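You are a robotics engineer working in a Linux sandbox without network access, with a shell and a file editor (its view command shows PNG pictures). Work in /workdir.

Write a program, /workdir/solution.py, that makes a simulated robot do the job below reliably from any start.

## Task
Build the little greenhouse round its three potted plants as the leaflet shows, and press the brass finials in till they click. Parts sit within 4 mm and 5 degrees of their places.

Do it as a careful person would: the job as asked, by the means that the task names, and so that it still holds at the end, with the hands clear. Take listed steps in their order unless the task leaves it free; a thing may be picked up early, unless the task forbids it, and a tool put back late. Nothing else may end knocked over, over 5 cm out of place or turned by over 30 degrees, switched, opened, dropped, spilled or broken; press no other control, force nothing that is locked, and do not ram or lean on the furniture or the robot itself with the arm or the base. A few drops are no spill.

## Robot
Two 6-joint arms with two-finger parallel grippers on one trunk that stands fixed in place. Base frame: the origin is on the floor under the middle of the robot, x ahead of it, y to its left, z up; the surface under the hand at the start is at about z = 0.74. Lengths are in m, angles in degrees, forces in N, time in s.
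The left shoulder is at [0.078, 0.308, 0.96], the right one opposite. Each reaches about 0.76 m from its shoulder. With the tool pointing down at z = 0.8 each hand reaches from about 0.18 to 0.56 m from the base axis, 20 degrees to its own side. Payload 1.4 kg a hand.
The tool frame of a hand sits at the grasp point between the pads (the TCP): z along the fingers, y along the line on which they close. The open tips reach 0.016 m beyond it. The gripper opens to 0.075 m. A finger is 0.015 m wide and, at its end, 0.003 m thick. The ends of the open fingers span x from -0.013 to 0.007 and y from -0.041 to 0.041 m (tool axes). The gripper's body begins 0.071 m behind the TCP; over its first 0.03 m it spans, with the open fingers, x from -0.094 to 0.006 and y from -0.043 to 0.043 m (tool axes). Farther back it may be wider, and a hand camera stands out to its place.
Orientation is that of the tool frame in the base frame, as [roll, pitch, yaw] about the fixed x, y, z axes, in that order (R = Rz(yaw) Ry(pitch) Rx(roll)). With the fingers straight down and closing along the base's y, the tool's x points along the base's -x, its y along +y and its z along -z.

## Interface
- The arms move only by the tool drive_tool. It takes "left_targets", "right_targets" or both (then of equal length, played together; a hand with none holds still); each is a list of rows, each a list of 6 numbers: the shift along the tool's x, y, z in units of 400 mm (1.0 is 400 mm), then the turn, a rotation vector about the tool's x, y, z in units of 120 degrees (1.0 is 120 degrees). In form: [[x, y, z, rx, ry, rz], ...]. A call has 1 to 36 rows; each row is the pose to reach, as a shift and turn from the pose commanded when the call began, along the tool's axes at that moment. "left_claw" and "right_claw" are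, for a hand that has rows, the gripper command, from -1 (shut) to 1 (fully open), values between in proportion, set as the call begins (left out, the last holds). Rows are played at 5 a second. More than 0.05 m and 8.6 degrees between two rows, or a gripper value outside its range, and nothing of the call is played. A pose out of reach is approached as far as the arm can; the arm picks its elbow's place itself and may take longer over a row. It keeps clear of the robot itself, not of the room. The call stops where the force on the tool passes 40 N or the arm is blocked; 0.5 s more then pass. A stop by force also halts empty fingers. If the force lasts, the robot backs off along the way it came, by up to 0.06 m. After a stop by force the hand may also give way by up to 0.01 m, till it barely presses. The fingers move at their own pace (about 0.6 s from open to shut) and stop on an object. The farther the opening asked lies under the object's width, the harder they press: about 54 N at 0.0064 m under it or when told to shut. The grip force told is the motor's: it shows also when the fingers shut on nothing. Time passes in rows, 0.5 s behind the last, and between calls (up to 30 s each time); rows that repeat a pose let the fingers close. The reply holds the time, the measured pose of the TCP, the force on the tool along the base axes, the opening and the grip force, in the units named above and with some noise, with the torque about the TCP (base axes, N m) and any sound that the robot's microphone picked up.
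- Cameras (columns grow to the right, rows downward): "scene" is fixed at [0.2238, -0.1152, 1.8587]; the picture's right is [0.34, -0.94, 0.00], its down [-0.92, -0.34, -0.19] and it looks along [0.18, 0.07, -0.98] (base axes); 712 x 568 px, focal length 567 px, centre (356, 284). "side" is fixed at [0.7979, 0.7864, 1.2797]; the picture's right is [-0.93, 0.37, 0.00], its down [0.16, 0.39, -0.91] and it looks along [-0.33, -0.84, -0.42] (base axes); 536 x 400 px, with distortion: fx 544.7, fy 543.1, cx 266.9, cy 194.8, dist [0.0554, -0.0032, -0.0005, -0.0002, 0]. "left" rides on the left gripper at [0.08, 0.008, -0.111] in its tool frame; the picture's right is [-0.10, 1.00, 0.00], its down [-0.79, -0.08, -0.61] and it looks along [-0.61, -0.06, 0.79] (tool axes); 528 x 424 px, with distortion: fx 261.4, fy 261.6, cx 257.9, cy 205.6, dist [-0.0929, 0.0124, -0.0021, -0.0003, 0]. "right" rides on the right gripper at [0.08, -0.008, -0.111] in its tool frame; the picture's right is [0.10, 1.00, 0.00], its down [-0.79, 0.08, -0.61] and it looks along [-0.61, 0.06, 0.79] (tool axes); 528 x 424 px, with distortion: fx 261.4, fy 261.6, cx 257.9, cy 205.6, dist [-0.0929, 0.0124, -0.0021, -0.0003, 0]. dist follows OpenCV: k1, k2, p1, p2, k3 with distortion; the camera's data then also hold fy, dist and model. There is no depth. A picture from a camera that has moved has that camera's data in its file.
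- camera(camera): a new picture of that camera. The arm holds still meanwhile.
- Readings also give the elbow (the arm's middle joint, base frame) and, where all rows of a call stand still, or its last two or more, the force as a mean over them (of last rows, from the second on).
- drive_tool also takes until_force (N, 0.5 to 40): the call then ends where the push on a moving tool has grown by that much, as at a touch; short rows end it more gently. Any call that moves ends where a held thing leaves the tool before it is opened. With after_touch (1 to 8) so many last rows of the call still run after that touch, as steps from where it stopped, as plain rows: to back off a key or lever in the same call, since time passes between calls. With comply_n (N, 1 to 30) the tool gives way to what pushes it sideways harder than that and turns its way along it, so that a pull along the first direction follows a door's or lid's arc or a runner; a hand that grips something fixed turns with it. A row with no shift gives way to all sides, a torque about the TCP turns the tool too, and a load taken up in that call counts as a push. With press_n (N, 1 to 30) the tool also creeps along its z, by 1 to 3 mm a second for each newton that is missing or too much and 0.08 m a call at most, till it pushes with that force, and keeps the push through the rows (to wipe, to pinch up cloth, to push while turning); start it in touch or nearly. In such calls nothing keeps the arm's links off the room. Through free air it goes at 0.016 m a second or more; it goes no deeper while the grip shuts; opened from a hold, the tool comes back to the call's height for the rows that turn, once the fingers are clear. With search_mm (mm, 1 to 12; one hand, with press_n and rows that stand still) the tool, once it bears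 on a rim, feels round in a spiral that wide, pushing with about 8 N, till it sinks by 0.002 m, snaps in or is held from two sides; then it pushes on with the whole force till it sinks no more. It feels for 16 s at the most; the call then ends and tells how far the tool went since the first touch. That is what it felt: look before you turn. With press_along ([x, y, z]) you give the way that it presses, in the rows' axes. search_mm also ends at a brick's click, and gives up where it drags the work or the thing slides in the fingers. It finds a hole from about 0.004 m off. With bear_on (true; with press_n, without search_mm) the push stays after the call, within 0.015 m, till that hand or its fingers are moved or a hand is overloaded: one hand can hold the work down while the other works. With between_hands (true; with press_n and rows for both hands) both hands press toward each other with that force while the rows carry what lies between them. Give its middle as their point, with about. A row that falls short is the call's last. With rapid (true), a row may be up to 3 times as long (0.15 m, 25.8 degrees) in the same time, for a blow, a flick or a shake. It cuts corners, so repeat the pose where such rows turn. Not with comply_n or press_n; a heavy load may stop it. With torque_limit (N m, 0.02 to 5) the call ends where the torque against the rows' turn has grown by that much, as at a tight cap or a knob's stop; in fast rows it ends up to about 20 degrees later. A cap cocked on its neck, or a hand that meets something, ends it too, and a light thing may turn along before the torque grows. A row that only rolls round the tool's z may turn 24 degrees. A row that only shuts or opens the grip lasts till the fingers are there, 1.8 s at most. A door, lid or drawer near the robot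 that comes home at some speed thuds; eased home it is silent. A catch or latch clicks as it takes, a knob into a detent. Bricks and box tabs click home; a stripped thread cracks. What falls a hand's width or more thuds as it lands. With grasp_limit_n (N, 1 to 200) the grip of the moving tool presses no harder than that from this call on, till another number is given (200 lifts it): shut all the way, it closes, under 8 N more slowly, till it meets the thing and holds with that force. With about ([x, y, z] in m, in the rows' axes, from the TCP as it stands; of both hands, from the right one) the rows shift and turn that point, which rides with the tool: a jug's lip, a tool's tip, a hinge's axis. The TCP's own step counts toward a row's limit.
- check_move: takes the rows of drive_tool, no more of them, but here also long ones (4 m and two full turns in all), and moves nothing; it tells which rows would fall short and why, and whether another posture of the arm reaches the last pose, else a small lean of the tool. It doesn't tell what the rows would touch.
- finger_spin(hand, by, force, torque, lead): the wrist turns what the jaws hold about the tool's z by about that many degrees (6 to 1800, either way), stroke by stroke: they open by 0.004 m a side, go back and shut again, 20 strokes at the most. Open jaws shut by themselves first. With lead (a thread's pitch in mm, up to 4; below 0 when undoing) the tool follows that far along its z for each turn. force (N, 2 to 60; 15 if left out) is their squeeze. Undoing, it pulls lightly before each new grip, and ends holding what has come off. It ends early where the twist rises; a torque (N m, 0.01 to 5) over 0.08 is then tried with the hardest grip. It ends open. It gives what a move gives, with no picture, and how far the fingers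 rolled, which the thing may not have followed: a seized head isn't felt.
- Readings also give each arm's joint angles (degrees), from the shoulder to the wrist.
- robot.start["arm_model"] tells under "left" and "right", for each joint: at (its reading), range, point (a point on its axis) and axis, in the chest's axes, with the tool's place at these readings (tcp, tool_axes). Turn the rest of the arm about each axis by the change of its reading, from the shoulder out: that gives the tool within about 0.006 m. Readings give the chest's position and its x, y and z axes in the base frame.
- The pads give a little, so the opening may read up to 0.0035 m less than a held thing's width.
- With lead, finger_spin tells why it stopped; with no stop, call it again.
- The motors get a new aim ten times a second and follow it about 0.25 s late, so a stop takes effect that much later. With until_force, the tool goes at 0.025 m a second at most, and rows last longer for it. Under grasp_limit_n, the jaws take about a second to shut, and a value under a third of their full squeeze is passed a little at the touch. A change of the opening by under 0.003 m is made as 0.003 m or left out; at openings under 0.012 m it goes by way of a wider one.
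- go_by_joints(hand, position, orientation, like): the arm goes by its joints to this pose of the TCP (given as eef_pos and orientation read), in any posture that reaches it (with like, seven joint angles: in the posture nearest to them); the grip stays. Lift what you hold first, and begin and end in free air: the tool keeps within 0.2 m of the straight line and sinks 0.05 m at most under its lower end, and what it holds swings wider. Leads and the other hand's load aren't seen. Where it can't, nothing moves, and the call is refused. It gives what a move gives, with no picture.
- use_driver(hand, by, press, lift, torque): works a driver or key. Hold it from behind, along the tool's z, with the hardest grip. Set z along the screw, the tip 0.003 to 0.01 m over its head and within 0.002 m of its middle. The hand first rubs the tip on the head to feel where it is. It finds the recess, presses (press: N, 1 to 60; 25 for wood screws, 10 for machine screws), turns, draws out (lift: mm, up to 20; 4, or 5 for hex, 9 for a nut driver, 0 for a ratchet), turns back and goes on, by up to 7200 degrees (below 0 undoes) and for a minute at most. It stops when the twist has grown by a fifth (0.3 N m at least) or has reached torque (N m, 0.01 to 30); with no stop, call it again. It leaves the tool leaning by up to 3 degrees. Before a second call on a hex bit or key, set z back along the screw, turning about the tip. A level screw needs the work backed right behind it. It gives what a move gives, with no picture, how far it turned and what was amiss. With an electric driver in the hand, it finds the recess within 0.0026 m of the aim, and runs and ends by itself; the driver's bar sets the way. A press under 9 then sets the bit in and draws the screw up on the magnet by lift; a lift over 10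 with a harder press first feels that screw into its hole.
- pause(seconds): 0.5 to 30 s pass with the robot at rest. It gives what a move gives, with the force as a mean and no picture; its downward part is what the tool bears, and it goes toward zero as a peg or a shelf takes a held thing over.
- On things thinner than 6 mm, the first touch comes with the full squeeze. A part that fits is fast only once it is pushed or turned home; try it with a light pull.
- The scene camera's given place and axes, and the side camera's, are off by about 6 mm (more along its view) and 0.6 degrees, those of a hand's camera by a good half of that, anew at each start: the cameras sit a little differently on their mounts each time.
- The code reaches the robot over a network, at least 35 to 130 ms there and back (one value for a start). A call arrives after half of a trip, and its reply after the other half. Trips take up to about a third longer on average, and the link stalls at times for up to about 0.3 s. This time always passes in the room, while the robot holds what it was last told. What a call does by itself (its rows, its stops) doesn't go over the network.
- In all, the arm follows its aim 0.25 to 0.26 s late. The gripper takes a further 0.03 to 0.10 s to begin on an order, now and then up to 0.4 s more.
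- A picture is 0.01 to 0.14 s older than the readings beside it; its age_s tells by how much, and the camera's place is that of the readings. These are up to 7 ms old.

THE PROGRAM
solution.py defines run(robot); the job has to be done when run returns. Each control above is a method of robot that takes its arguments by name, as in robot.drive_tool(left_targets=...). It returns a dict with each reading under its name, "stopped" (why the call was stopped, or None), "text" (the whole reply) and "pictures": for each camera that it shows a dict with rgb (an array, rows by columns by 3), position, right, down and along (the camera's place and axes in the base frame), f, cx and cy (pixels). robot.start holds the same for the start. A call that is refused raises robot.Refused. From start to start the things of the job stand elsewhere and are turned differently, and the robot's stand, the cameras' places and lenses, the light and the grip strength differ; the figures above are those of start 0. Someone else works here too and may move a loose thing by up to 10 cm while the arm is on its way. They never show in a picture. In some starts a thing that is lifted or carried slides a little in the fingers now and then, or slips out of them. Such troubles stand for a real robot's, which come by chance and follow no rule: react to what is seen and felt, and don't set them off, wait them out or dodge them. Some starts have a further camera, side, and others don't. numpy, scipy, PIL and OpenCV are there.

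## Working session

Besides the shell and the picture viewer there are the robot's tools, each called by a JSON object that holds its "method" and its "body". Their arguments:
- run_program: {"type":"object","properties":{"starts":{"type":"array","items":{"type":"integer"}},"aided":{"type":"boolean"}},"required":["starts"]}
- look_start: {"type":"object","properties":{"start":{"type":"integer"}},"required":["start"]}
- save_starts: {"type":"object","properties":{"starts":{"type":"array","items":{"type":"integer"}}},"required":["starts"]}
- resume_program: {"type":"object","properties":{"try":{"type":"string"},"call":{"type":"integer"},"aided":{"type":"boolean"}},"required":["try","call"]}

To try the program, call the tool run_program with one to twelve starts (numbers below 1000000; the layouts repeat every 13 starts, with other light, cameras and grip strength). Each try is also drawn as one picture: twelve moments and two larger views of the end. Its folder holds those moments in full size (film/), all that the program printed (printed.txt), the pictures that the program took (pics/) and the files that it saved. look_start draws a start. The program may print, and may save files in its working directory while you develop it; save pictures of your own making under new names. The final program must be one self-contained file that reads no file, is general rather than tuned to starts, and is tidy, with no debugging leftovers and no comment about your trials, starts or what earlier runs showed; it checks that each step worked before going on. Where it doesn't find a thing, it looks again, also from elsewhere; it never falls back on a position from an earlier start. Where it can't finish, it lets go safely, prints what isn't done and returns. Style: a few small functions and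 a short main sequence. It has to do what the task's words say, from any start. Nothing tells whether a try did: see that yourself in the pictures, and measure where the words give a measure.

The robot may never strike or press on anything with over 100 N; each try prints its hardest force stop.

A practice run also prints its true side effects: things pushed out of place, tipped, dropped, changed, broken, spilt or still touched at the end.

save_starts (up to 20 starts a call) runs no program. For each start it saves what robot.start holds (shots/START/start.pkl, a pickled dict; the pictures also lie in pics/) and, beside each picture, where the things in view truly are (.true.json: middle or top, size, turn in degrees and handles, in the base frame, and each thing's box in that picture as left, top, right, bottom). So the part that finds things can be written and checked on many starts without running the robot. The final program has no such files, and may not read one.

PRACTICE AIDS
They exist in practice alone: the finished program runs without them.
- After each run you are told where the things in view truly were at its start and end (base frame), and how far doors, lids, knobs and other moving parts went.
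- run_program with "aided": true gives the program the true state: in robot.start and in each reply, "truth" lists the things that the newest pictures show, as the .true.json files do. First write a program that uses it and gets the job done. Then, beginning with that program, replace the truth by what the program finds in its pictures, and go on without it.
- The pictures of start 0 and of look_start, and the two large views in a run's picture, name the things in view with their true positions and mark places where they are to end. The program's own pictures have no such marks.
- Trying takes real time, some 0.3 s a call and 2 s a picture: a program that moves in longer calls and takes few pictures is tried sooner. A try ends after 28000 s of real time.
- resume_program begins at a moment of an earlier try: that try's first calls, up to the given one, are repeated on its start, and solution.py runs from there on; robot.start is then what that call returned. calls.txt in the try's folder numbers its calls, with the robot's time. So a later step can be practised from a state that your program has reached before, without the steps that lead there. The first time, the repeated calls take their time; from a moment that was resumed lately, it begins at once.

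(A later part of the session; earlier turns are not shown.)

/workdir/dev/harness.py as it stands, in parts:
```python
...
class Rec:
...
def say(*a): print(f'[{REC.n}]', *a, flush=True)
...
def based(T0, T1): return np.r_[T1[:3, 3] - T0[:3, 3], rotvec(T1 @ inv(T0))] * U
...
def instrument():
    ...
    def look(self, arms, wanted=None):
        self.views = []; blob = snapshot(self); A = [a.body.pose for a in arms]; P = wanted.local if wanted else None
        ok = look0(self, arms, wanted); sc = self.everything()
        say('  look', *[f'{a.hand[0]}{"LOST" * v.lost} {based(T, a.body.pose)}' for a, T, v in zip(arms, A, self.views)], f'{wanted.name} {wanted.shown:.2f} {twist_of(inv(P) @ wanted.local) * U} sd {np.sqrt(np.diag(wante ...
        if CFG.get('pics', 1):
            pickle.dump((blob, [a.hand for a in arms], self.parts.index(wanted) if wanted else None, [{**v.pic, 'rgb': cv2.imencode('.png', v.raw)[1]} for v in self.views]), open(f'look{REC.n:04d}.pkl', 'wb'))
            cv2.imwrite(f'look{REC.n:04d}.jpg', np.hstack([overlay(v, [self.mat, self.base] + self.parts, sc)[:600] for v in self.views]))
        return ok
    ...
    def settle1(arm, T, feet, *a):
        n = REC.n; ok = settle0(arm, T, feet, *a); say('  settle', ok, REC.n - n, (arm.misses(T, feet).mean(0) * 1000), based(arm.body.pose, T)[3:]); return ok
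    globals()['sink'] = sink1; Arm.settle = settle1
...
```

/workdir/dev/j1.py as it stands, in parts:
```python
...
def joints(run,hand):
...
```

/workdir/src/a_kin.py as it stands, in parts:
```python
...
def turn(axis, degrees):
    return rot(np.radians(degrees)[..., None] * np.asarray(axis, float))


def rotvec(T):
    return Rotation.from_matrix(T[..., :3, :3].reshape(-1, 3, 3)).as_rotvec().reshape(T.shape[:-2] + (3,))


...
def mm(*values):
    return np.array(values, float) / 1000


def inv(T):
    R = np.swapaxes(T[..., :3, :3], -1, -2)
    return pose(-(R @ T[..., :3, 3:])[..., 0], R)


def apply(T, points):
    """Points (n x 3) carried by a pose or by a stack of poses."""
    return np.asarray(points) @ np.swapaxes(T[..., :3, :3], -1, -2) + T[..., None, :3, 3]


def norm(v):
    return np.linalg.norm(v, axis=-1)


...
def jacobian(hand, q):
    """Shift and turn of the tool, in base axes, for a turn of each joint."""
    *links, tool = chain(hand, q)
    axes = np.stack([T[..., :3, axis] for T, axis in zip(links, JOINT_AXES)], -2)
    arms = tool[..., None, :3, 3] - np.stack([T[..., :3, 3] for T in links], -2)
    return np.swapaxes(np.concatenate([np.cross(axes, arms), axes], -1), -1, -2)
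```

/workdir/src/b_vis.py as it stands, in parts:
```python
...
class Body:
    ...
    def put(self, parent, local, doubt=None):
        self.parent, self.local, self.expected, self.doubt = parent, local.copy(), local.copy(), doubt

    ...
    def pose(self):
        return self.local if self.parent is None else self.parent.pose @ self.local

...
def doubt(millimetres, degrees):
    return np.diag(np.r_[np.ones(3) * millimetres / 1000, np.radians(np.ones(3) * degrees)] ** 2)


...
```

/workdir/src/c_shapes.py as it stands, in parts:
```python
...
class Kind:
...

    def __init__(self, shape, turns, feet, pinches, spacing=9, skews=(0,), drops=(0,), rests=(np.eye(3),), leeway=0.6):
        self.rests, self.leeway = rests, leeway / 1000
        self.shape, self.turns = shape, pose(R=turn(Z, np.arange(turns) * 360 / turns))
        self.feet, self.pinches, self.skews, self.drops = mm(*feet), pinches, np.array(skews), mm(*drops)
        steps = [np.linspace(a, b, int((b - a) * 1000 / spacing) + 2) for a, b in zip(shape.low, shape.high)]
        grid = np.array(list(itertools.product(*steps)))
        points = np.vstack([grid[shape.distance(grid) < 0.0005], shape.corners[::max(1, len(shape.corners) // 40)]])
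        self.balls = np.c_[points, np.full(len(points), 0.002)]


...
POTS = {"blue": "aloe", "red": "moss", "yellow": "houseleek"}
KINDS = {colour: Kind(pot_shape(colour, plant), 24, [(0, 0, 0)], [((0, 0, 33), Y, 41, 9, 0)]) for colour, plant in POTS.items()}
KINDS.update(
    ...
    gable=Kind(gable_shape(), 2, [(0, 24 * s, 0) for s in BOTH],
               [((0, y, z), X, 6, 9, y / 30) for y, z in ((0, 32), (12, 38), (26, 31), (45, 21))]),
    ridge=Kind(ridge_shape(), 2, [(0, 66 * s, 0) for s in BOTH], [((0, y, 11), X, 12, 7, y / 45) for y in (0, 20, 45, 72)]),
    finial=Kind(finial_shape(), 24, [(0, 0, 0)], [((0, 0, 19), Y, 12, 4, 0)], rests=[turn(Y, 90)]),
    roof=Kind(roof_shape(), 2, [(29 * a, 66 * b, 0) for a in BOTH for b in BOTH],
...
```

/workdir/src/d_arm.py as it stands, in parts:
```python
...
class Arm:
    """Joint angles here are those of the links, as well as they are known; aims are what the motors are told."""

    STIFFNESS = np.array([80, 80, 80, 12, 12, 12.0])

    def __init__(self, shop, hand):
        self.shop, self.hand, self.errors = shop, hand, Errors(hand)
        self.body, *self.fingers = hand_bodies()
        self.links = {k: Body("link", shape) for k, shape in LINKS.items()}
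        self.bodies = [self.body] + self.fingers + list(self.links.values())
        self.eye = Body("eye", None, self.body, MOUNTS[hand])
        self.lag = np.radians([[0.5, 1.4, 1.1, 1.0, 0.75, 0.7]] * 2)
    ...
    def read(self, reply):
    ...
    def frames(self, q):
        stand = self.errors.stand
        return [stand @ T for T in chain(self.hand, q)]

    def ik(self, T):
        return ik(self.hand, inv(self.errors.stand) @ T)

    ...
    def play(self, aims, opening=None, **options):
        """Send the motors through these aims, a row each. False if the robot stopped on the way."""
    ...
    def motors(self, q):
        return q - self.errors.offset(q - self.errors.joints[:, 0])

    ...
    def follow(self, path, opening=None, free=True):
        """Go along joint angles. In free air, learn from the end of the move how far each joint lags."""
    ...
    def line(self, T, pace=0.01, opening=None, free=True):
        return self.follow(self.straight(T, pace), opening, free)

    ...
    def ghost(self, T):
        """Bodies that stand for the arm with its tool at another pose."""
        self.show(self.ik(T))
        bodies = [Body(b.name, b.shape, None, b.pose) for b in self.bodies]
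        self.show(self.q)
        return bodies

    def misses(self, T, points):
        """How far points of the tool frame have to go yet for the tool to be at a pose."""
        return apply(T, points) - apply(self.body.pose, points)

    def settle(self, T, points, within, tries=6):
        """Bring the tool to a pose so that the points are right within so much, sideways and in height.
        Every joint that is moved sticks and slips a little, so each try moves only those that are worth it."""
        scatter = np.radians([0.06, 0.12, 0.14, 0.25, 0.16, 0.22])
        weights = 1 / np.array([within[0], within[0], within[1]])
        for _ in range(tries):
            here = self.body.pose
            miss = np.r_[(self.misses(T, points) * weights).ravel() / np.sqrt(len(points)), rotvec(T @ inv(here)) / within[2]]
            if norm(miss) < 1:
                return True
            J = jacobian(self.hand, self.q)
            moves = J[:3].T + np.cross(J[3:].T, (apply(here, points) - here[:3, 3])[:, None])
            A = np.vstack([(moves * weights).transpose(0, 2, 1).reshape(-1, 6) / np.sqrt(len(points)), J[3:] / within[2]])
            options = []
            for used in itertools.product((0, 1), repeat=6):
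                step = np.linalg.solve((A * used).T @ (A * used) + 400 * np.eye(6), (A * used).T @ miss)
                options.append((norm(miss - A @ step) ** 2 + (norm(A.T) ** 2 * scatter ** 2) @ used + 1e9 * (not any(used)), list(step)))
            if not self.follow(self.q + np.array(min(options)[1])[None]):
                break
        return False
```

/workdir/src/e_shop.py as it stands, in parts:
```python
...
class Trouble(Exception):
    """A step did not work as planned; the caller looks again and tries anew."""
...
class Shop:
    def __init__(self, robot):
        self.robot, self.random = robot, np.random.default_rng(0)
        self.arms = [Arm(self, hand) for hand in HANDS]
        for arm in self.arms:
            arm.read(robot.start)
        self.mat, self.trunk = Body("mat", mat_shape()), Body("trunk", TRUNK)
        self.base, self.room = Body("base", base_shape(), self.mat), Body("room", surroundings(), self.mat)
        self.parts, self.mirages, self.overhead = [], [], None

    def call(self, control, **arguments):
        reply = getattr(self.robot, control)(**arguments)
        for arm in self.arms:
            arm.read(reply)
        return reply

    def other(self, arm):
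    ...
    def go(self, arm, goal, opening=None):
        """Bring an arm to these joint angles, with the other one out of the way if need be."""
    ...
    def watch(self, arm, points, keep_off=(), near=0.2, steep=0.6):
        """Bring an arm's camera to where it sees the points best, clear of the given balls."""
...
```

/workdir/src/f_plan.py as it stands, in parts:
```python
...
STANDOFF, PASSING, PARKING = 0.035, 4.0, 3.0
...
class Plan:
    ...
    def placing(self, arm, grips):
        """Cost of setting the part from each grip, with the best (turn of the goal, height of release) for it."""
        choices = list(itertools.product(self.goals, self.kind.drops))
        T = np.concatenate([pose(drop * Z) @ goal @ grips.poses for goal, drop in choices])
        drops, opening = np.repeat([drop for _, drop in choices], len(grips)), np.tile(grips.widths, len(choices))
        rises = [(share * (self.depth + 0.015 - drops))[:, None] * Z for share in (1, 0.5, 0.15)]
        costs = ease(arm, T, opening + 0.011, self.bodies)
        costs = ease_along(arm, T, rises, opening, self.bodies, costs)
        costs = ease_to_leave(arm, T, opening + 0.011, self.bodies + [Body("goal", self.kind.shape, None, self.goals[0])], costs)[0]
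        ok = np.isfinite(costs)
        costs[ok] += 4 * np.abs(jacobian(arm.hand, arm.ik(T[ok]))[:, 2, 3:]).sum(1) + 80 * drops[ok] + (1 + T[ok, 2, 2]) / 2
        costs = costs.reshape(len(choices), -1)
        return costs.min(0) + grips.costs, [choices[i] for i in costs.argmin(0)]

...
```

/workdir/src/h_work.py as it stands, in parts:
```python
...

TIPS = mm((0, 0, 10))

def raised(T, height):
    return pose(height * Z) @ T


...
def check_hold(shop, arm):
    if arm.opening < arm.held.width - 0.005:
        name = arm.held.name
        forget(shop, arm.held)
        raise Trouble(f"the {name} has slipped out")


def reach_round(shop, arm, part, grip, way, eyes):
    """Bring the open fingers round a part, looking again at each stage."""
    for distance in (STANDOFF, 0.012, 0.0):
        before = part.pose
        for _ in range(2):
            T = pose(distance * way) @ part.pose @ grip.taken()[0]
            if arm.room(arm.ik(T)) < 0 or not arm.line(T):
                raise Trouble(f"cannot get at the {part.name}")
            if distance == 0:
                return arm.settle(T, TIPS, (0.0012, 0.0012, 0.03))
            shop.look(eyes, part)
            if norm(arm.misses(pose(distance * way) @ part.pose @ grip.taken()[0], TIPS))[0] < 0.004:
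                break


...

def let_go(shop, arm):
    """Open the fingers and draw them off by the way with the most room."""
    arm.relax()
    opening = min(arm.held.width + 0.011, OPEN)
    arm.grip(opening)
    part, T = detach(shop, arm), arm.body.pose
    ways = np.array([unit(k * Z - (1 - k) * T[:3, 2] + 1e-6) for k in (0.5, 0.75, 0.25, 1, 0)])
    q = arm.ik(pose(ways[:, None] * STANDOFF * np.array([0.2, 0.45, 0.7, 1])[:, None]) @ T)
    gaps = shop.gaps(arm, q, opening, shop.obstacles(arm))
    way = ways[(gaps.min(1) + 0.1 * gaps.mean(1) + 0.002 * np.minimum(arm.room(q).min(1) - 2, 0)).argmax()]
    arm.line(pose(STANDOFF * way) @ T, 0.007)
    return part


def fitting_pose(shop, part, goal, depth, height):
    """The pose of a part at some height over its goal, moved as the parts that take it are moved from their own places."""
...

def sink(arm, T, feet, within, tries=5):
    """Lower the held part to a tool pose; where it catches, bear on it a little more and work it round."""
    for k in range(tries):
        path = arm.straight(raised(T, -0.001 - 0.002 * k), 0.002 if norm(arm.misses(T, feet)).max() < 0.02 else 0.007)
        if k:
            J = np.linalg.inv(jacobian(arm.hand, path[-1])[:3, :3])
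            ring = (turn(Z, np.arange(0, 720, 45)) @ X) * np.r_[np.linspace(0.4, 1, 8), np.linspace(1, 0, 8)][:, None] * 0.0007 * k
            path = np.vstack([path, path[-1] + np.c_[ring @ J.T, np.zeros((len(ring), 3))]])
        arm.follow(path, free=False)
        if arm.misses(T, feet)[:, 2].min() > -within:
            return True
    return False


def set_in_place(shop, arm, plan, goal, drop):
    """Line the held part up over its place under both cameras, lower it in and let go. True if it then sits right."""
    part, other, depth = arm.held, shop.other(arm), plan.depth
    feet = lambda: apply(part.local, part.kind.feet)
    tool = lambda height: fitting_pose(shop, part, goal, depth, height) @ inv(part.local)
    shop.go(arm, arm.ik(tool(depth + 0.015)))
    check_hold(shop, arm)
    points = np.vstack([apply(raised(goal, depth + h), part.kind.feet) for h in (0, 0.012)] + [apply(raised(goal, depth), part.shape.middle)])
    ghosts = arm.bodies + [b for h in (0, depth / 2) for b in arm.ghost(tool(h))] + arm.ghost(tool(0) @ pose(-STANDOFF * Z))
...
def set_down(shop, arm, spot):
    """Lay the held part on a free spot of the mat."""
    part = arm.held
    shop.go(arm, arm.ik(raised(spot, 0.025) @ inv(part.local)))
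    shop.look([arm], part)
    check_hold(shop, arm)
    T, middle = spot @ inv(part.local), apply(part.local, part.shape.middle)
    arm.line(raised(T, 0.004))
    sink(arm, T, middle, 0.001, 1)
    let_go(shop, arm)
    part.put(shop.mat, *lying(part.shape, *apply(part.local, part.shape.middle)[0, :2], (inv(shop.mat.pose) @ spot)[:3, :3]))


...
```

```bash
cd /workdir && python - <<'EOF'
import re
p='src/d_arm.py'; s=open(p).read()
a=s.index("    def settle(self")
s=s[:a]+'''    def over(self, T, height):
        """The tool pose from which the shoulder alone lowers the tool to a pose."""
        q = self.ik(T)
        return self.frames(q + height / jacobian(self.hand, q)[2, 1] * np.eye(6)[1])[-1]

    def dip(self, depth):
        """Lower the tool by the shoulder alone: the other joints stay stuck, so the tool keeps its line."""
        steps = np.linspace(0, depth, int(abs(depth) / 0.003) + 2)[1:, None]
        return self.follow(self.q + steps / jacobian(self.hand, self.q)[2, 1] * np.eye(6)[1], free=False)

    def amiss(self, T, points, within):
        """How far the tool is off a pose, and how each joint changes that, in units of what is allowed sideways, in height
        and in turn. Sideways counts what a dip would leave."""
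        here, J = self.body.pose, jacobian(self.hand, self.q)
        moves = J[:3].T + np.cross(J[3:].T, (apply(here, points) - here[:3, 3])[:, None])
        down = moves[:, 1].mean(0)
        W = (np.eye(3) - np.outer(Z, down * (1, 1, 0) / down[2])) / np.array([within[0], within[0], within[1]]) / np.sqrt(len(points))
        return (np.r_[(self.misses(T, points) @ W).ravel(), rotvec(T @ inv(here)) / within[2]],
                np.vstack([(moves @ W).transpose(0, 2, 1).reshape(-1, 6), J[3:] / within[2]]))

    def settle(self, T, points, within, tries=10):
        """Bring the tool to a pose. Every joint that is moved sticks and slips a little, so each try moves only those
        that are worth it."""
        scatter = np.radians([0.06, 0.15, 0.17, 0.25, 0.16, 0.22])
        for _ in range(tries):
            miss, A = self.amiss(T, points, within)
            if norm(miss) < 1:
                return True
            options = []
            for used in itertools.product((0, 1), repeat=6):
                step = np.linalg.solve((A * used).T @ (A * used) + 400 * np.eye(6), (A * used).T @ miss)
                options.append((norm(miss - A @ step) ** 2 + (norm(A.T) ** 2 * scatter ** 2) @ used + 1e9 * (not any(used)), list(step)))
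            if not self.follow(self.q + np.array(min(options)[1])[None]):
                break
        return False

    def push(self, force, rows=4):
        """Bear on something with a force (base axes), by the give of the joints."""
        torques = jacobian(self.hand, self.q)[:3].T @ force
        friction = np.clip(torques / 0.15, -1, 1) * np.where(torques > 0, *self.lag)
        return self.play(np.linspace(self.aim, self.motors(self.q) + torques / self.STIFFNESS + friction, rows + 1)[[*range(1, rows + 1), rows]])
'''
s=s.replace("STIFFNESS = np.array([80, 80, 80, 12, 12, 12.0])","STIFFNESS = np.array([80, 80, 80, 10, 10, 10.0])")
open(p,'w').write(s)

p='src/f_plan.py'; s=open(p).read()
s=s.replace('''        costs[ok] += 4 * np.abs(jacobian(arm.hand, arm.ik(T[ok]))[:, 2, 3:]).sum(1) + 80 * drops[ok] + (1 + T[ok, 2, 2]) / 2
''','''        q = arm.ik(T[ok])
        stretch = np.maximum(-36 - np.degrees(q[:, 2]), 0) / 14
        costs[ok] += 4 * np.abs(jacobian(arm.hand, q)[:, 2, 3:]).sum(1) + stretch ** 2 + 80 * drops[ok] + (1 + T[ok, 2, 2]) / 2
''')
open(p,'w').write(s)

p='src/h_work.py'; s=open(p).read()
a=s.index("def set_in_place"); b=s.index("    let_go(shop, arm)\n    part.put(shop.mat, inv(shop.mat.pose) @ fitting_pose")
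s=s[:a]+'''def enter(shop, arm, eyes, tool, depth, bite):
    """Line the held part up over its opening and dip it in by so much; where it meets the rim, lift it and try anew."""
    part = arm.held
    within = (part.kind.leeway, 0.002, 0.015)
    for attempt in range(7):
        guess = pose(min(attempt // 2, 1) * shop.random.normal(size=3) * (0.0006, 0.0006, 0))
        for looks in range(4):
            if not shop.look(eyes, part) and not shop.look(eyes, part):
                raise Trouble(f"the {part.name} does not show in the hand")
            feet, T = apply(part.local, part.kind.feet), arm.over(guess @ tool(depth), HOVER)
            if norm(arm.amiss(T, feet, within)[0]) < 1.3:
                break
            near = norm(arm.misses(T, feet)).max() < 0.005
            if arm.settle(T, feet, within) and near:
                break
        T = tool(depth - bite)
        for more in (0.001, 0.004):
            arm.dip(more - arm.misses(T, feet)[:, 2].min())
            if arm.misses(T, feet)[:, 2].min() > -bite / 2:
                return True
        if sink(arm, T, feet, bite / 2, (1, 2)):
            return True
        arm.line(arm.over(tool(depth), HOVER + 0.002), 0.004, free=False)
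        part.doubt = part.doubt + doubt(0.7, 1.5)
    return False


def set_in_place(shop, arm, plan, goal, drop):
    """Line the held part up over its place under both cameras, lower it in and let go. True if it then sits right."""
    part, other, depth = arm.held, shop.other(arm), plan.depth
    feet = lambda: apply(part.local, part.kind.feet)
    tool = lambda height: fitting_pose(shop, part, goal, depth, height) @ inv(part.local)
    shop.go(arm, arm.ik(tool(depth + 0.015)))
    check_hold(shop, arm)
    points = np.vstack([apply(raised(goal, depth + h), part.kind.feet) for h in (0, 0.012)] + [apply(raised(goal, depth), part.shape.middle)])
    ghosts = arm.bodies + [b for h in (0, depth / 2) for b in arm.ghost(tool(h))] + arm.ghost(tool(0) @ pose(-STANDOFF * Z))
    eyes = [arm] + [other] * shop.watch(other, points, ghosts)
    part.doubt = part.doubt + doubt(1.5, 2.5)
    if not (enter(shop, arm, eyes, tool, depth, min(depth, 0.005)) and sink(arm, tool(drop), feet(), 0.0012)):
        shop.look(eyes, part)
        if arm.misses(tool(drop), feet())[:, 2].min() < -0.0025:
            arm.line(tool(depth + 0.015), 0.006, free=False)
            raise Trouble(f"the {part.name} does not go in")
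    if part.name == "finial":
        press(arm)
'''+s[b:]
s=s.replace('''def sink(arm, T, feet, within, tries=5):''','''def press(arm):
    """Push straight down, harder each time, till it clicks."""
    sounds = len(arm.shop.heard)
    for force in (6, 11, 16, 21, 26, 31):
        if not arm.push(-force * Z) or "click" in " ".join(arm.shop.heard[sounds:]):
            break
    return "click" in " ".join(arm.shop.heard[sounds:])


def sink(arm, T, feet, within, efforts=range(5)):''')
s=s.replace("    for k in range(tries):\n        path","    for k in efforts:\n        path").replace("sink(arm, T, middle, 0.001, 1)","sink(arm, T, middle, 0.001, (0,))")
s=s.replace("TIPS = mm((0, 0, 10))","TIPS, HOVER = mm((0, 0, 10)), 0.005").replace("arm.settle(T, TIPS, (0.0012, 0.0012, 0.03))","arm.settle(T, TIPS, (0.0012, 0.0016, 0.03))")
open(p,'w').write(s)

p='src/e_shop.py'; s=open(p).read()
s=s.replace("self.parts, self.mirages, self.overhead = [], [], None","self.parts, self.mirages, self.heard, self.overhead = [], [], [], None")
s=s.replace("""            arm.read(reply)
        return reply""","""            arm.read(reply)
        self.heard += [line for line in reply["text"].splitlines() if "click" in line]
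        return reply""")
open(p,'w').write(s)

p='src/c_shapes.py'; s=open(p).read()
s=s.replace("[((0, 0, 33), Y, 41, 9, 0)])","[((0, 0, 33), Y, 41, 9, 0)], leeway=1.2)").replace("leeway=0.6","leeway=0.7")
s=s.replace("((0, 32), (12, 38), (26, 31), (45, 21))])","((0, 32), (12, 38), (26, 31), (45, 21))], leeway=0.4)")
s=s.replace("for y in (0, 20, 45, 72)])","for y in (0, 20, 45, 72)], leeway=0.5)").replace("rests=[turn(Y, 90)])","rests=[turn(Y, 90)], leeway=0.4)")
open(p,'w').write(s)

p='dev/harness.py'; s=open(p).read()
s=s.replace("""(arm.misses(T, feet).mean(0) * 1000), based(arm.body.pose, T)[3:]); return ok""","""(arm.misses(T, feet).mean(0) * 1000), based(arm.body.pose, T)[3:], 'n %.1f' % norm(arm.amiss(T, feet, a[0])[0]), 'bend %.0f' % (np.degrees(arm.q[2]) + 76)); return ok
    dip0, push0 = Arm.dip, Arm.push
    def dip(arm, d):
        T = arm.body.pose; ok = dip0(arm, d); say('  dip %.1f' % (d * 1000), based(T, arm.body.pose)[:3], 'F', arm.force); return ok
    def push(arm, f, *a):
        T = arm.body.pose; ok = push0(arm, f, *a); say('  push', f, based(T, arm.body.pose), 'F', arm.force, 'op %.1f' % (arm.opening * 1000)); return ok
    Arm.dip, Arm.push = dip, push""")
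open(p,'w').write(s)
EOF
echo '{"resume":"/workdir/runs/010_start1/step04_206.pkl","until":11}' > dev/cfg.json; python dev/build.py dev/harness.py
```

```text
(no output)
```

{"method": "resume_program", "body": {"try": "010_start1", "call": 206}}

```text
start 1: the program ran to its end; ended at 1611 s after 888 calls; force stops 0; side effects: gh wide1 is still touched; picture: runs/015_start1/film.png
truly, at the start (base frame, m): small aloe pot middle [0.343, -0.107, 0.778], turned -30.0 degrees; small moss pot middle [0.261, 0.081, 0.778], turned -154.0 degrees; small houseleek pot middle [0.302, -0.008, 0.778], turned 85.0 degrees; corner post middle [0.56, 0.35, 0.816], turned -90.0 degrees; corner post middle [0.5, 0.35, 0.816], turned -90.0 degrees; corner post middle [0.44, 0.35, 0.816], turned -90.0 degrees; corner post middle [0.38, 0.35, 0.816], turned -90.0 degrees; wide pane middle [0.57, 0.21, 0.798], turned -90.0 degrees; narrow pane middle [0.466, 0.21, 0.798], turned -90.0 degrees; wide pane middle [0.518, 0.21, 0.798], turned -90.0 degrees; narrow pane middle [0.414, 0.21, 0.798], turned -90.0 degrees; eaves frame middle [0.525, -0.27, 0.755], turned -90.0 degrees; ridge bar middle [0.347, -0.375, 0.758], turned 0.0 degrees; gable middle [0.355, 0.21, 0.776], turned -90.0 degrees; roof pane middle [0.395, -0.24, 0.758], turned -90.0 degrees; gable middle [0.295, 0.21, 0.776], turned -90.0 degrees
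truly, at the end (base frame, m): small aloe pot middle [0.452, 0.024, 0.799], turned -51.0 degrees; small moss pot middle [0.449, -0.024, 0.799], turned -32.0 degrees; small houseleek pot middle [0.446, -0.073, 0.799], turned 95.0 degrees; corner post middle [0.408, 0.06, 0.82], turned 176.0 degrees; corner post middle [0.499, 0.054, 0.82], turned -4.0 degrees; corner post middle [0.397, -0.1, 0.82], turned 86.0 degrees; corner post middle [0.489, -0.106, 0.82], turned 176.0 degrees; wide pane middle [0.57, 0.21, 0.798], turned -90.0 degrees; narrow pane middle [0.466, 0.21, 0.798], turned -90.0 degrees; wide pane middle [0.505, -0.019, 0.945], turned -88.0 degrees; narrow pane middle [0.414, 0.21, 0.798], turned -90.0 degrees; eaves frame middle [0.525, -0.27, 0.755], turned -90.0 degrees; ridge bar middle [0.347, -0.375, 0.758], turned 0.0 degrees; gable middle [0.355, 0.21, 0.776], turned -90.0 degrees; roof pane middle [0.395, -0.24, 0.758], turned -90.0 degrees; gable middle [0.295, 0.21, 0.776], turned -90.0 degrees
.2 0.3 0.2]
[1020]   settle True 4 [0.4 0.  0.1] [0.  0.1 0. ] n 0.6 bend 36
[1022]   look l [ 0.3  0.1 -0.3 -0.   0.   0. ] r [-0.1  0.1  0.  -0.  -0.   0. ] wide 0.38 [-0.2  0.  -0.  -0.1 -0.1  0.2] sd [0.2 1.6 1.2 1.1 0.3 0.2]
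[1024]   look l [ 0.1  0.  -0.1 -0.  -0.  -0. ] r [-0.   0.1  0.1 -0.  -0.   0. ] wide 0.38 [-0.   0.2 -0.  -0.   0.   0. ] sd [0.2 1.5 1.  0.9 0.3 0.2]
Trying again: the wide does not show in the hand.
[1024] set_in_place ('left', 'opening', 2.1, 'tilt', np.float64(50.0), 'drop', np.float64(0.0))
[1028]   look l [-0.3  0.  -0.4  0.1  0.1  0. ] r [ 0.3 -1.  -0.4 -0.1  0.1 -0.1] wide 0.54 [ 0.2 -1.6  0.3  0.9 -0.2 -0.3] sd [0.2 1.9 1.7 1.7 0.2 0.2]
[1038]   settle False 10 [-2.5  0.9 -2.9] [ 0.5 -0.3  0.3] n 3.8 bend 33
[1040]   look l [ 0.6  0.4 -0.1 -0.1  0.   0.1] r [-0.3  0.2  0.6  0.  -0.1  0. ] wide 0.39 [ 0.2 -1.   0.5 -0.5 -0.   0.1] sd [0.2 1.7 1.6 1.5 0.3 0.2]
[1042]   look l [-0.1 -0.1 -0.1  0.   0.   0. ] r [ 0.1 -0.  -0.1 -0.   0.  -0. ] wide 0.42 [-0.2 -0.6 -0.5 -0.1 -0.   0.2] sd [0.2 1.6 1.5 1.3 0.3 0.2]
[1052]   settle False 10 [ 2.  -0.5  3.3] [-0.3 -0.4 -0.1] n 2.9 bend 35
[1054]   look l [ 0.5  0.5  0.2  0.  -0.1  0.1] r [ 0.  -0.1 -0.2 -0.   0.  -0. ] wide 0.42 [-0.1 -1.2 -1.1  0.3 -0.1 -0.1] sd [0.2 1.5 1.2 1.1 0.2 0.2]
[1064]   settle False 10 [ 0.9 -0.2  0.4] [-0.1 -0.2 -0.3] n 1.4 bend 35
[1066]   look l [ 0.2  0.3 -0.3  0.   0.   0. ] r [-0.1 -0.1  0.  -0.   0.  -0. ] wide 0.41 [-0.  -0.4 -0.  -0.1  0.   0.1] sd [0.2 1.3 1.  1.  0.2 0.2]
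[1076]   settle False 10 [-0.5  0.1  1.1] [-0.   0.1 -0.2] n 1.2 bend 35
[1077]   dip 10.3 [ 0.7 -0.2  9.9] F [ 2.6 -1.4 -1.8]
[1078]   dip 24.0 [-0.8  0.8 19.6] F [ 1.3 -0.4 -1.1]
[1079]   sink True 1 [[-4.3, 2.8, 2.0], [-5.0, 2.8, 3.6]] F [ 2.6 -0.2  1. ]
[1084]   sink False 5 [[-10.0, 9.6, -21.3], [-9.9, 9.7, -15.6]] F [ 1.5 -1.3  6.6]
[1086]   look l [ 0.4 -0.3 -0.3 -0.1 -0.  -0.1] r [ 0.2 -0.2 -0.2  0.   0.  -0. ] wide 0.23 [0. 0. 0. 0. 0. 0.] sd [0.2 1.3 1.  1.  0.2 0.2]
Trying again: the wide does not go in.
[1087] set_in_place ('left', 'opening', 2.1, 'tilt', np.float64(50.0), 'drop', np.float64(0.0))
[1092]   look l [ 0.6  1.1 -0.3  0.   0.1  0.2] r [ 0.2 -0.1 -0.2 -0.1  0.1 -0. ] wide 0.36 [ 0.2 -2.1 -0.   0.8 -0.4  0.2] sd [0.3 1.6 1.6 1.9 0.3 0.2]
[1094]   look l [ 0.   0.1  0.  -0.  -0.   0. ] r [ 0.2  0.1  0.1 -0.  -0.   0. ] wide 0.36 [-0.1 -1.1 -0.5 -0.3 -0.  -0. ] sd [0.2 1.4 1.3 1.4 0.3 0.2]
Trying again: the wide does not show in the hand.
[1094] FAILED
```

```bash
cd /workdir && cut -c1-220 runs/015_start1/printed.txt | head -150
```

```text
[206] === 4 post t=0 real=0
[206] take ('post', 'left', 'at', array([-20.3, 365. ,   1.5]), 'tilt', np.float64(23.0), 'skew', np.int64(0), array([-0. , -1.1, 94.8]))
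[208]   look l [ 0.9 -1.2  0.9 -0.2 -0.3  0. ] post 0.84 [ 0.  -0.1  0.2  0.   0.2 -0.2] sd [0.3 0.6 0.6 0.5 0.3 0.7]
[210]   look l [ 0.1 -0.1  0.1 -0.1  0.  -0.1] post 0.88 [ 0.  -0.2  0.2  0.2 -0.1 -0.2] sd [0.3 0.5 0.5 0.4 0.2 0.6]
[212]   look l [ 0.1 -0.3  0.2 -0.  -0.  -0.1] post 0.79 [ 0.  -0.1  0.1  0.1  0.  -0.2] sd [0.3 0.5 0.4 0.4 0.2 0.6]
[218]   settle True 5 [0.9 0.4 0.4] [-0.1  0.3 -0.1] n 0.8 bend 85
[220] set_in_place ('left', 'opening', 17.2, 'tilt', np.float64(23.0), 'drop', np.float64(0.0))
[224]   look l [ 1.6  1.3  0.  -0.  -0.   0.2] r [ 0.4 -0.1 -0.1 -0.1 -0.2  0. ] post 0.82 [-0.2 -0.8 -0.8 -0.7  0.   0.9] sd [0.3 0.4 0.3 0.4 0.2 0.7]
[234]   settle False 10 [-3.6  3.7 -4.8] [-0.1 -0.  -0.2] n 5.6 bend 31
[236]   look l [-0.8  0.2 -0.1  0.1  0.1 -0.1] r [-0.2 -0.1  0.   0.   0.  -0. ] post 0.83 [-0.  -0.   0.1  0.1  0.   0.1] sd [0.2 0.4 0.3 0.3 0.2 0.5]
[246]   settle False 10 [ 3.3 -3.4  4.3] [-1.4 -1.2  0. ] n 5.4 bend 32
[248]   look l [ 0.5  0.4 -0.1 -0.  -0.   0. ] r [-0.  -0.1  0.2 -0.  -0.  -0. ] post 0.82 [ 0.1  0.  -0.   0.  -0.  -0.1] sd [0.2 0.3 0.3 0.3 0.2 0.5]
[258]   settle False 10 [ 3.  -3.2  0.5] [-1.  -1.1 -0.1] n 6.3 bend 33
[260]   look l [-0.2  0.6 -0.5  0.1  0.1  0. ] r [ 0.3 -0.2  0.1 -0.  -0.1  0. ] post 0.82 [ 0.   0.   0.1  0.1 -0.  -0. ] sd [0.2 0.3 0.3 0.3 0.2 0.4]
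[270]   settle False 10 [-1.5  1.5  2.9] [-0.7 -0.7  0.4] n 5.0 bend 30
[271]   dip 8.1 [ 2.9 -2.4  7.7] F [ 1.5 -1.9 -1.1]
[272]   dip 18.8 [ 2.5 -2.  20.2] F [ 4.6 -4.4  0.1]
[274]   sink False 2 [[-5.8, 4.1, -6.1]] F [-1.8  1.9  1.9]
[277]   look l [-0.3  0.4 -0.2  0.   0.1  0.1] r [-0.1  0.3 -0.  -0.   0.   0. ] post 0.82 [ 0.2 -0.1  0.1  0.1 -0.1 -1. ] sd [0.3 0.5 0.3 0.4 0.2 0.6]
[287]   settle False 10 [-1.1  0.7 -2.2] [ 0.2 -0.3  0.2] n 1.5 bend 34
[289]   look l [ 0.9 -0.3  0.5 -0.1 -0.1  0.1] r [-0.  -0.3  0.1  0.  -0.1 -0. ] post 0.82 [-0.2 -0.   0.2 -0.1  0.1  0.7] sd [0.2 0.4 0.3 0.3 0.2 0.5]
[299]   settle False 10 [-1.7  1.5 -0.2] [ 0.2 -0.2 -0.1] n 3.2 bend 34
[301]   look l [ 0.1  0.3  0.1  0.   0.  -0. ] r [-0.  -0.2  0.1  0.   0.  -0. ] post 0.81 [ 0.  -0.  -0.1  0.  -0.   0. ] sd [0.2 0.3 0.3 0.3 0.2 0.5]
[302]   settle True 1 [-0.  -0.   0.8] [-0.  -0.5 -0.3] n 0.8 bend 34
[303]   dip 10.3 [ 1.3 -0.6  8. ] F [ 3.5 -3.7 -0.2]
[304]   dip 21.4 [ 1.9 -1.6 17.5] F [ 3.1 -3.  -1.3]
[306]   sink False 2 [[-10.8, 9.9, -6.9]] F [ 3.3 -3.3  4.9]
[309]   look l [-0.1  0.5 -0.2  0.1  0.   0. ] r [-0.1 -0.2 -0.2 -0.   0.  -0. ] post 0.82 [-0.   0.1 -0.   0.1  0.   0.2] sd [0.3 0.4 0.3 0.4 0.2 0.6]
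[319]   settle False 10 [-0.2  0.1  0.2] [-0.1  0.2  0.2] n 0.5 bend 35
[321]   look l [ 0.8 -0.1  0.3 -0.1 -0.1 -0. ] r [ 0.2  0.   0.3  0.1 -0.  -0. ] post 0.81 [ 0.  -0.  -0.1 -0.  -0.  -0. ] sd [0.2 0.3 0.3 0.3 0.2 0.5]
[331]   settle False 10 [ 1.9 -2.4  2.8] [-0.3 -0.2 -0.2] n 3.3 bend 36
[333]   look l [-0.1  0.3  0.   0.   0.1  0. ] r [-0.   0.   0.1 -0.  -0.1  0. ] post 0.82 [ 0.   0.1  0.  -0.  -0.  -0.1] sd [0.2 0.3 0.3 0.3 0.2 0.4]
[340]   settle True 7 [-0.5  0.2 -1.5] [ 0.2  0.2 -0.4] n 1.0 bend 36
[341]   dip 12.5 [ 1.7 -1.1 12.5] F [ 4.  -3.5 -0.5]
[342]   dip 28.1 [ 1.5 -1.6 21.9] F [ 2.8 -1.5 -1.6]
[344]   sink False 2 [[-9.3, 9.9, -6.6]] F [-0.3  0.   1.9]
[347]   look l [ 0.2  0.4  0.5  0.  -0.1  0.1] r [ 0.1 -0.3 -0.1 -0.1 -0.  -0. ] post 0.82 [ 0.1 -0.1 -0.   0.  -0.  -0.7] sd [0.3 0.5 0.3 0.4 0.2 0.6]
[355]   settle True 8 [ 0.2 -0.3  0. ] [-0.2  0.3  0.3] n 0.7 bend 36
[357]   look l [ 0.5  0.7 -0.9  0.1  0.1  0.2] r [-0.  -0.1  0.1  0.   0.  -0. ] post 0.81 [-0.  -0.  -0.1 -0.1  0.   0.2] sd [0.2 0.3 0.3 0.3 0.2 0.5]
[362]   settle True 5 [ 0.2 -0.3  0.6] [-0.4  0.3  0.3] n 0.8 bend 37
[363]   dip 10.4 [ 1.  -0.8  9.2] F [ 4.6 -3.8 -0.2]
[364]   dip 22.7 [ 2.7 -2.6 25.1] F [ 3.4 -4.   1.5]
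[366]   sink False 2 [[-7.5, 8.5, -6.0]] F [-0.1  0.   2.5]
[369]   look l [-0.3  0.3  0.2  0.1 -0.  -0. ] r [ 0.   0.2  0.1 -0.  -0.   0. ] post 0.81 [ 0.1 -0.3  0.2  0.2 -0.  -0.6] sd [0.3 0.5 0.3 0.4 0.2 0.6]
[379]   settle False 10 [ 0.4 -0.1  2. ] [ 0.5 -0.1  0.4] n 1.4 bend 36
[381]   look l [ 0.8 -0.1  0.  -0.1 -0.1  0. ] r [-0.2  0.2  0.1 -0.  -0.1  0. ] post 0.79 [-0.1  0.2 -0.1 -0.1  0.   0.5] sd [0.2 0.3 0.3 0.3 0.2 0.5]
[386]   settle True 5 [0.1 0.3 0.8] [0.5 0.1 0. ] n 1.0 bend 37
[387]   dip 10.2 [ 0.1 -0.1  5. ] F [ 1.4 -0.9 -0.8]
[388]   dip 18.3 [ 1.2 -1.3 15.2] F [ 4.7 -4.   0. ]
[390]   sink False 2 [[-5.2, 2.4, -6.5]] F [ 2.8 -1.6  6.2]
[393]   look l [-0.1  0.6  0.1  0.   0.1  0.1] r [ 0.   0.   0.1 -0.  -0.   0. ] post 0.80 [ 0.  -0.  -0.1 -0.1 -0.   0. ] sd [0.3 0.5 0.3 0.4 0.2 0.6]
[403]   settle False 10 [ 0.6 -0.9 -0.3] [-0.1  0.1  0.3] n 1.7 bend 37
[405]   look l [ 0.   0.2 -0.  -0.   0.1  0. ] r [ 0.  -0.3  0.1  0.   0.  -0.1] post 0.81 [-0.   0.  -0.1 -0.1  0.   0.2] sd [0.2 0.3 0.3 0.3 0.2 0.5]
[415]   settle False 10 [ 2.4 -2.6  3.9] [ 0.  -0.2 -0.1] n 3.6 bend 39
[417]   look l [-0.4 -0.  -0.2  0.1 -0.  -0.1] r [ 0.2 -0.1  0.1 -0.  -0.1 -0. ] post 0.82 [-0.  0.  0.  0.  0.  0.] sd [0.2 0.3 0.3 0.3 0.2 0.4]
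[420]   settle True 3 [ 0.2 -0.7  0.6] [ 0.4  0.3 -0.2] n 1.0 bend 39
[422]   look l [ 0.2 -0.2  0.5 -0.1 -0.  -0. ] r [-0.   0.1  0.1 -0.  -0.   0. ] post 0.81 [-0.  0. -0. -0. -0.  0.] sd [0.2 0.3 0.3 0.3 0.2 0.4]
[423]   dip 10.8 [ 1.6 -1.3  7.9] F [-1.   0.1 -2.2]
[424]   dip 21.8 [ 2.1 -1.8 19.2] F [ 1.8 -1.4 -2.1]
[426]   sink False 2 [[-6.9, 5.0, -6.3]] F [-0.9  1.5  3.1]
[429]   look l [ 1.   0.8 -0.  -0.  -0.   0.1] r [-0. -0. -0. -0. -0.  0.] post 0.80 [-0.1 -0.1  0.  -0.1  0.   0.3] sd [0.3 0.4 0.3 0.4 0.2 0.6]
[432]   settle True 3 [ 0.6 -0.5  1.2] [0.  0.5 0.2] n 1.0 bend 37
[433]   dip 9.8 [ 1.  -1.1 10.7] F [ 3.3 -2.9 -0.8]
[434]   dip 23.6 [ 1.6 -2.2 23.8] F [ 4.1 -3.2  0.3]
[436]   sink False 2 [[-5.1, 6.0, -6.3]] F [-0.6  0.7  3.1]
[439]   look l [-0.1 -0.  -0.1  0.   0.   0. ] r [-0.  -0.2 -0.1 -0.1 -0.   0. ] post 0.81 [ 0.  -0.1  0.2  0.1 -0.  -0.3] sd [0.3 0.4 0.3 0.4 0.2 0.6]
Trying again: the post does not go in.
[440] set_in_place ('left', 'opening', 17.2, 'tilt', np.float64(23.0), 'drop', np.float64(0.0))
[443]   look l [-0.1  0.1  0.1 -0.   0.   0.1] r [-0.1 -0.1  0.   0.   0.  -0. ] post 0.83 [-0.1  0.1 -0.1  0.   0.   0.1] sd [0.3 0.4 0.3 0.4 0.2 0.7]
[453]   settle False 10 [ 1.1 -1.5  0.3] [-1.  -0.6  0.7] n 3.0 bend 32
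[455]   look l [ 0.   0.1  0.1  0.  -0.   0. ] r [-0.  -0.1  0.  -0.  -0.  -0. ] post 0.81 [ 0.  -0.  -0.1 -0.  -0.   0.1] sd [0.2 0.3 0.3 0.3 0.2 0.5]
[465]   settle False 10 [-2.   2.3 -0.1] [-0.5 -0.2  0.5] n 4.4 bend 31
[467]   look l [ 0.2  0.4 -0.6  0.1  0.   0.1] r [ 0.   0.   0.2  0.   0.  -0. ] post 0.82 [ 0. -0. -0. -0.  0.  0.] sd [0.2 0.3 0.3 0.3 0.2 0.4]
[477]   settle False 10 [ 0.4 -0.1 -1. ] [-0.8 -0.5  0.4] n 1.7 bend 31
[479]   look l [ 0.2  0.   0.1 -0.  -0.1 -0.1] r [ 0.  -0.1  0.  -0.  -0.  -0. ] post 0.81 [-0.  0.  0.  0. -0.  0.] sd [0.2 0.3 0.3 0.3 0.2 0.4]
[489]   settle False 10 [-2.2  0.9 -3.6] [-0.4 -0.2 -0.1] n 2.7 bend 31
[490]   dip 14.6 [ 5.8 -5.6 24.4] F [ 3.3 -3.3  0.9]
[491]   dip 42.2 [ 2.8 -2.2 40. ] F [ 1.5 -1.8 -1.6]
[493]   sink False 2 [[-5.6, 5.8, -6.2]] F [0.5 0.2 3.4]
[496]   look l [-0.   0.2 -0.2  0.1  0.   0.1] r [ 0.2 -0.2  0.  -0.  -0.1 -0. ] post 0.81 [ 0.  -0.1  0.1 -0.1  0.  -0.1] sd [0.3 0.4 0.3 0.4 0.2 0.6]
[506]   settle False 10 [-1.1  0.7 -1.5] [-0.   0.6 -0.4] n 1.6 bend 37
[508]   look l [ 0.1  0.1 -0.1  0.  -0.   0. ] r [-0.  -0.1  0.1 -0.  -0.  -0. ] post 0.81 [-0.  0. -0.  0.  0.  0.] sd [0.2 0.3 0.3 0.3 0.2 0.5]
[518]   settle False 10 [ 0.4 -0.6  0.5] [-0.3  0.5 -0.5] n 1.1 bend 37
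[520]   look l [ 0.2  0.1  0.4 -0.1  0.   0.1] r [-0.   0.1  0.1 -0.  -0.   0. ] post 0.80 [ 0.  0. -0. -0. -0.  0.] sd [0.2 0.3 0.3 0.3 0.2 0.4]
[521]   dip 10.9 [ 2.6 -2.2 12.6] F [ 0.8 -2.6 -0.7]
[522]   dip 26.6 [ 4.5 -3.7 31.6] F [ 2.  -1.7 -1.1]
[524]   sink False 2 [[-6.8, 6.7, -6.3]] F [ 3.  -2.5  3.3]
[527]   look l [-0.3  0.1 -0.5  0.1  0.1 -0. ] r [-0.1 -0.  -0.1  0.   0.  -0. ] post 0.82 [-0.1 -0.1  0.4  0.1  0.   0.5] sd [0.3 0.4 0.3 0.4 0.2 0.6]
[537]   settle False 10 [ 0.3  1.1 -0.3] [0.6 0.3 0.1] n 1.8 bend 38
[539]   look l [ 0.7  0.4  0.1 -0.  -0.1  0.1] r [ 0.  -0.1  0.1 -0.  -0.  -0. ] post 0.81 [ 0.1 -0.1 -0.1 -0.  -0.  -0.2] sd [0.2 0.3 0.3 0.3 0.2 0.5]
[540]   dip 11.4 [ 2.6 -2.  15. ] F [ 1.  -1.5 -0.7]
[541]   dip 29.5 [ 3.1 -3.7 32.9] F [ 1.8 -0.8 -1.1]
[543]   sink False 2 [[-7.3, 7.0, -6.6]] F [-0.2 -1.5  2. ]
[546]   look l [ 0.1  0.2 -0.   0.1 -0.   0.1] r [ 0.2  0.3  0.2 -0.  -0.1  0. ] post 0.81 [ 0.1  0.1 -0.1  0.  -0.  -0.2] sd [0.3 0.5 0.3 0.4 0.2 0.6]
[556]   settle False 10 [ 4.  -3.3  2.2] [-0.6 -0.  -0.1] n 6.4 bend 38
[558]   look l [ 0.7  0.2  0.1 -0.  -0.1  0.1] r [ 0.1 -0.1  0.2  0.1  0.  -0.1] post 0.83 [ 0.   0.1  0.   0.1 -0.  -0.1] sd [0.2 0.4 0.3 0.4 0.2 0.5]
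[568]   settle False 10 [-0.8  0.6  1.2] [-0.1  0.6 -0. ] n 2.3 bend 36
[570]   look l [-0.3 -0.1 -0.2 -0.   0.1  0. ] r [ 0.  -0.1  0.1 -0.  -0.  -0. ] post 0.82 [-0.  -0.1  0.  -0.   0.  -0. ] sd [0.2 0.3 0.3 0.3 0.2 0.4]
[578]   settle True 8 [-0.1 -0.3 -0.2] [-0.3  0.4 -0.1] n 0.8 bend 36
[579]   dip 11.3 [ 3.9 -3.3 16. ] F [ 1.9 -1.6 -0.9]
[580]   dip 30.4 [ 4.5 -4.  39.9] F [ 1.8 -2.5 -0.5]
[582]   sink False 2 [[-4.8, 4.4, -6.1]] F [-1.3  1.1  2.9]
[585]   look l [ 0.3  0.3 -0.1  0.  -0.   0.1] r [-0.   0.   0.1 -0.  -0.1  0. ] post 0.82 [ 0.   0.  -0.1 -0.  -0.  -0. ] sd [0.3 0.4 0.3 0.4 0.2 0.6]
[595]   settle False 10 [-2.5  2.6 -2.6] [ 0.2  0.7 -0.3] n 4.2 bend 35
[597]   look l [ 0.1 -0.  -0.1  0.  -0.   0. ] r [-0. -0.  0. -0. -0. -0.] post 0.82 [-0.  -0.1  0.1  0.   0.   0.1] sd [0.2 0.4 0.3 0.3 0.2 0.5]
[605]   settle True 8 [ 0.2 -0.3 -0.2] [-0.3  0.5 -0.2] n 1.0 bend 36
[606]   dip 11.3 [-0.4  0.5  9.2] F [ 2.6 -2.8 -1.1]
[607]   dip 23.5 [ 1.2 -1.1 20.7] F [ 1.  -1.8 -2.3]
[609]   sink True 2 [[-0.6, 1.0, 4.6]] F [ 0.  -1.   0.5]
[610]   sink True 1 [[-0.4, 0.6, -0.6]] F [ 0.3 -0.7  3.8]
[615]   look l [-0.4 -0.3  0.5 -0.   0.   0. ] r [ 0.2  0.1  0.1 -0.  -0.1  0. ] post 0.76 [-0.4  0.4  0.8  0.   0.   0.4] sd [0.3 0.8 0.4 0.5 0.2 0.7]
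[615] DONE post [ 0.4 -0.4  0.8 -0.  -0.   0.4]
[615] === 5 post t=861 real=415
[615] take ('post', 'left', 'at', array([ 40. , 364.9,   1.7]), 'tilt', np.float64(15.0), 'skew', np.int64(0), array([ 0. ,  0.8, 94.9]))
[617]   look l [ 0.9  3.3  1.9 -0.3 -0.4  0.5] post 0.87 [-0.   0.2 -0.1 -0.2  0.1  0.1] sd [0.3 0.5 0.5 0.4 0.2 0.7]
[619]   look l [-0.2  0.6  0.1 -0.1  0.1  0.1] post 0.83 [-0.   0.2  0.1 -0.1  0.1 -0. ] sd [0.3 0.5 0.5 0.4 0.2 0.7]
[621]   look l [ 0.3  0.4  0.  -0.1 -0.   0. ] post 0.82 [-0.   0.2  0.1 -0.2  0.1 -0.1] sd [0.3 0.5 0.4 0.4 0.2 0.6]
[622]   settle True 0 [0.2 0.3 0.2] [ 0.2  0.  -0. ] n 0.3 bend 60
[624] set_in_place ('left', 'opening', 17.2, 'tilt', np.float64(15.0), 'drop', np.float64(0.0))
[628]   look l [ 0.  -0.2  1.1 -0.2 -0.1  0.2] r [ 0.1  0.4 -0.3 -0.1 -0.  -0.1] post 0.85 [-0.2 -0.2 -0.3  0.1  0.1 -0.6] sd [0.3 0.4 0.4 0.3 0.2 1.1]
[638]   settle False 10 [-0.2 -0.1 -1.4] [-0.2 -0.8 -0.3] n 1.4 bend 33
[640]   look l [-0.3 -0.2  0.1 -0.  -0.   0. ] r [-0.2 -0.6 -0.2  0.   0.1 -0.1] post 0.84 [ 0.  0. -0. -0. -0.  0.] sd [0.3 0.3 0.4 0.3 0.2 0.8]
[650]   settle False 10 [-0.1  0.7 -1. ] [-0.3 -0.7  0.1] n 1.3 bend 33
[652]   look l [ 0.3  0.1  0.4 -0.  -0.1  0. ] r [ 0.1 -0.  -0.  -0.   0.  -0. ] post 0.82 [ 0. -0. -0. -0. -0. -0.] sd [0.3 0.3 0.3 0.3 0.2 0.7]
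[653]   dip 12.4 [ 3.6 -2.1 15.7] F [-0.5  0.3 -3.1]
[654]   dip 31.1 [ 5.3 -2.7 31.1] F [ 1.   0.1 -2.5]
[655]   sink True 1 [[0.2, 1.1, 5.0]] F [-4.8  2.6  0.3]
[656]   sink True 1 [[0.2, 0.4, -0.3]] F [ 0.3 -0.8  5. ]
[661]   look l [-0.5 -0.1  0.7 -0.1  0.  -0. ] r [ 0.3 -0.1  0.1  0.  -0.  -0. ] post 0.79 [-0.3  0.4 -0.  -0.  -0.   0.5] sd [0.4 0.5 0.5 0.4 0.3 1.1]
[661] DONE post [-0.4 -0.3 -0.   0.  -0.   0.5]
[661] === 6 post t=929 real=465
[661] take ('post', 'left', 'at', array([ 99.9, 365. ,   1.7]), 'tilt', np.float64(15.0), 'skew', np.int64(0), array([-0.8,  0. , 94.9]))
[663]   look l [ 0.5  0.4  1.1 -0.2 -0.3  0. ] post 0.86 [-0.  -0.   0.1 -0.   0.1  0.1] sd [0.5 0.3 0.5 0.3 0.4 0.7]
[665]   look l [ 0.1  0.6  0.5 -0.1 -0.1  0.1] post 0.81 [-0.  0.  0.  0. -0. -0.] sd [0.5 0.3 0.5 0.3 0.4 0.6]
[667]   look l [-0.5 -0.3 -0.2 -0.1  0.1 -0. ] post 0.82 [-0.  0.  0. -0. -0.  0.] sd [0.5 0.3 0.5 0.2 0.4 0.6]
[669]   look l [ 0.1 -0.3 -0.1  0.  -0.  -0. ] post 0.75 [-0.  0. -0. -0. -0. -0.] sd [0.5 0.3 0.5 0.2 0.4 0.6]
[670]   settle True 0 [0.5 0.4 0.5] [ 0.  -0.3  0.1] n 0.6 bend 42
[672] set_in_place ('left', 'opening', 17.2, 'tilt', np.float64(15.0), 'drop', np.float64(0.0))
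[676]   look l [ 0.6  1.8 -0.2 -0.   0.1  0.3] r [-1.5  0.4 -0.1 -0.   0.2  0.2] post 0.74 [ 0.   0.8 -0.3  0.4 -0.2  1.2] sd [0.4 0.3 0.5 0.2 0.4 0.9]
[686]   settle False 10 [ 0.1  0.2 -1.2] [-0.7 -0.6  0.4] n 1.5 bend 67
[688]   look l [-0.1  0.1  0.2 -0.  -0.  -0. ] r [-0.3  0.2 -0.2 -0.   0.1  0. ] post 0.75 [-0.1 -0.   0.1 -0.1 -0.1  0.2] sd [0.3 0.3 0.4 0.2 0.3 0.7]
[698]   settle False 10 [-0.6 -0.4 -2.6] [-0.4 -0.3  0.4] n 2.1 bend 68
[700]   look l [ 0.3  0.5  0.2 -0.1  0.   0.1] r [-0.1  0.2  0.2  0.   0.  -0. ] post 0.76 [-0.  -0.   0.  -0.  -0.   0.1] sd [0.3 0.2 0.4 0.2 0.3 0.6]
[710]   settle False 10 [-0.4  0.1 -0. ] [-0.4 -0.7 -0.4] n 1.2 bend 67
[712]   look l [ 0.3  0.3  0.2 -0.  -0.   0. ] r [-0.1 -0.  -0.  -0.  -0.  -0. ] post 0.74 [ 0.  -0.1 -0.  -0.   0.   0. ] sd [0.3 0.2 0.3 0.2 0.3 0.5]
[722]   settle False 10 [-3.  -0.2 -0.7] [-0.3 -0.5 -0.3] n 4.1 bend 67
[723]   dip 11.7 [ 2.1 -1.7 12.8] F [-0.9 -0.6 -2.7]
[724]   dip 27.5 [ 4.2 -2.9 29.6] F [ 0.7 -0.6 -1.9]
[725]   sink True 1 [[0.8, 1.2, 3.3]] F [-2.8  1.7 -0.3]
[726]   sink True 1 [[0.0, 0.6, -0.8]] F [ 2.3 -1.1  7.6]
```

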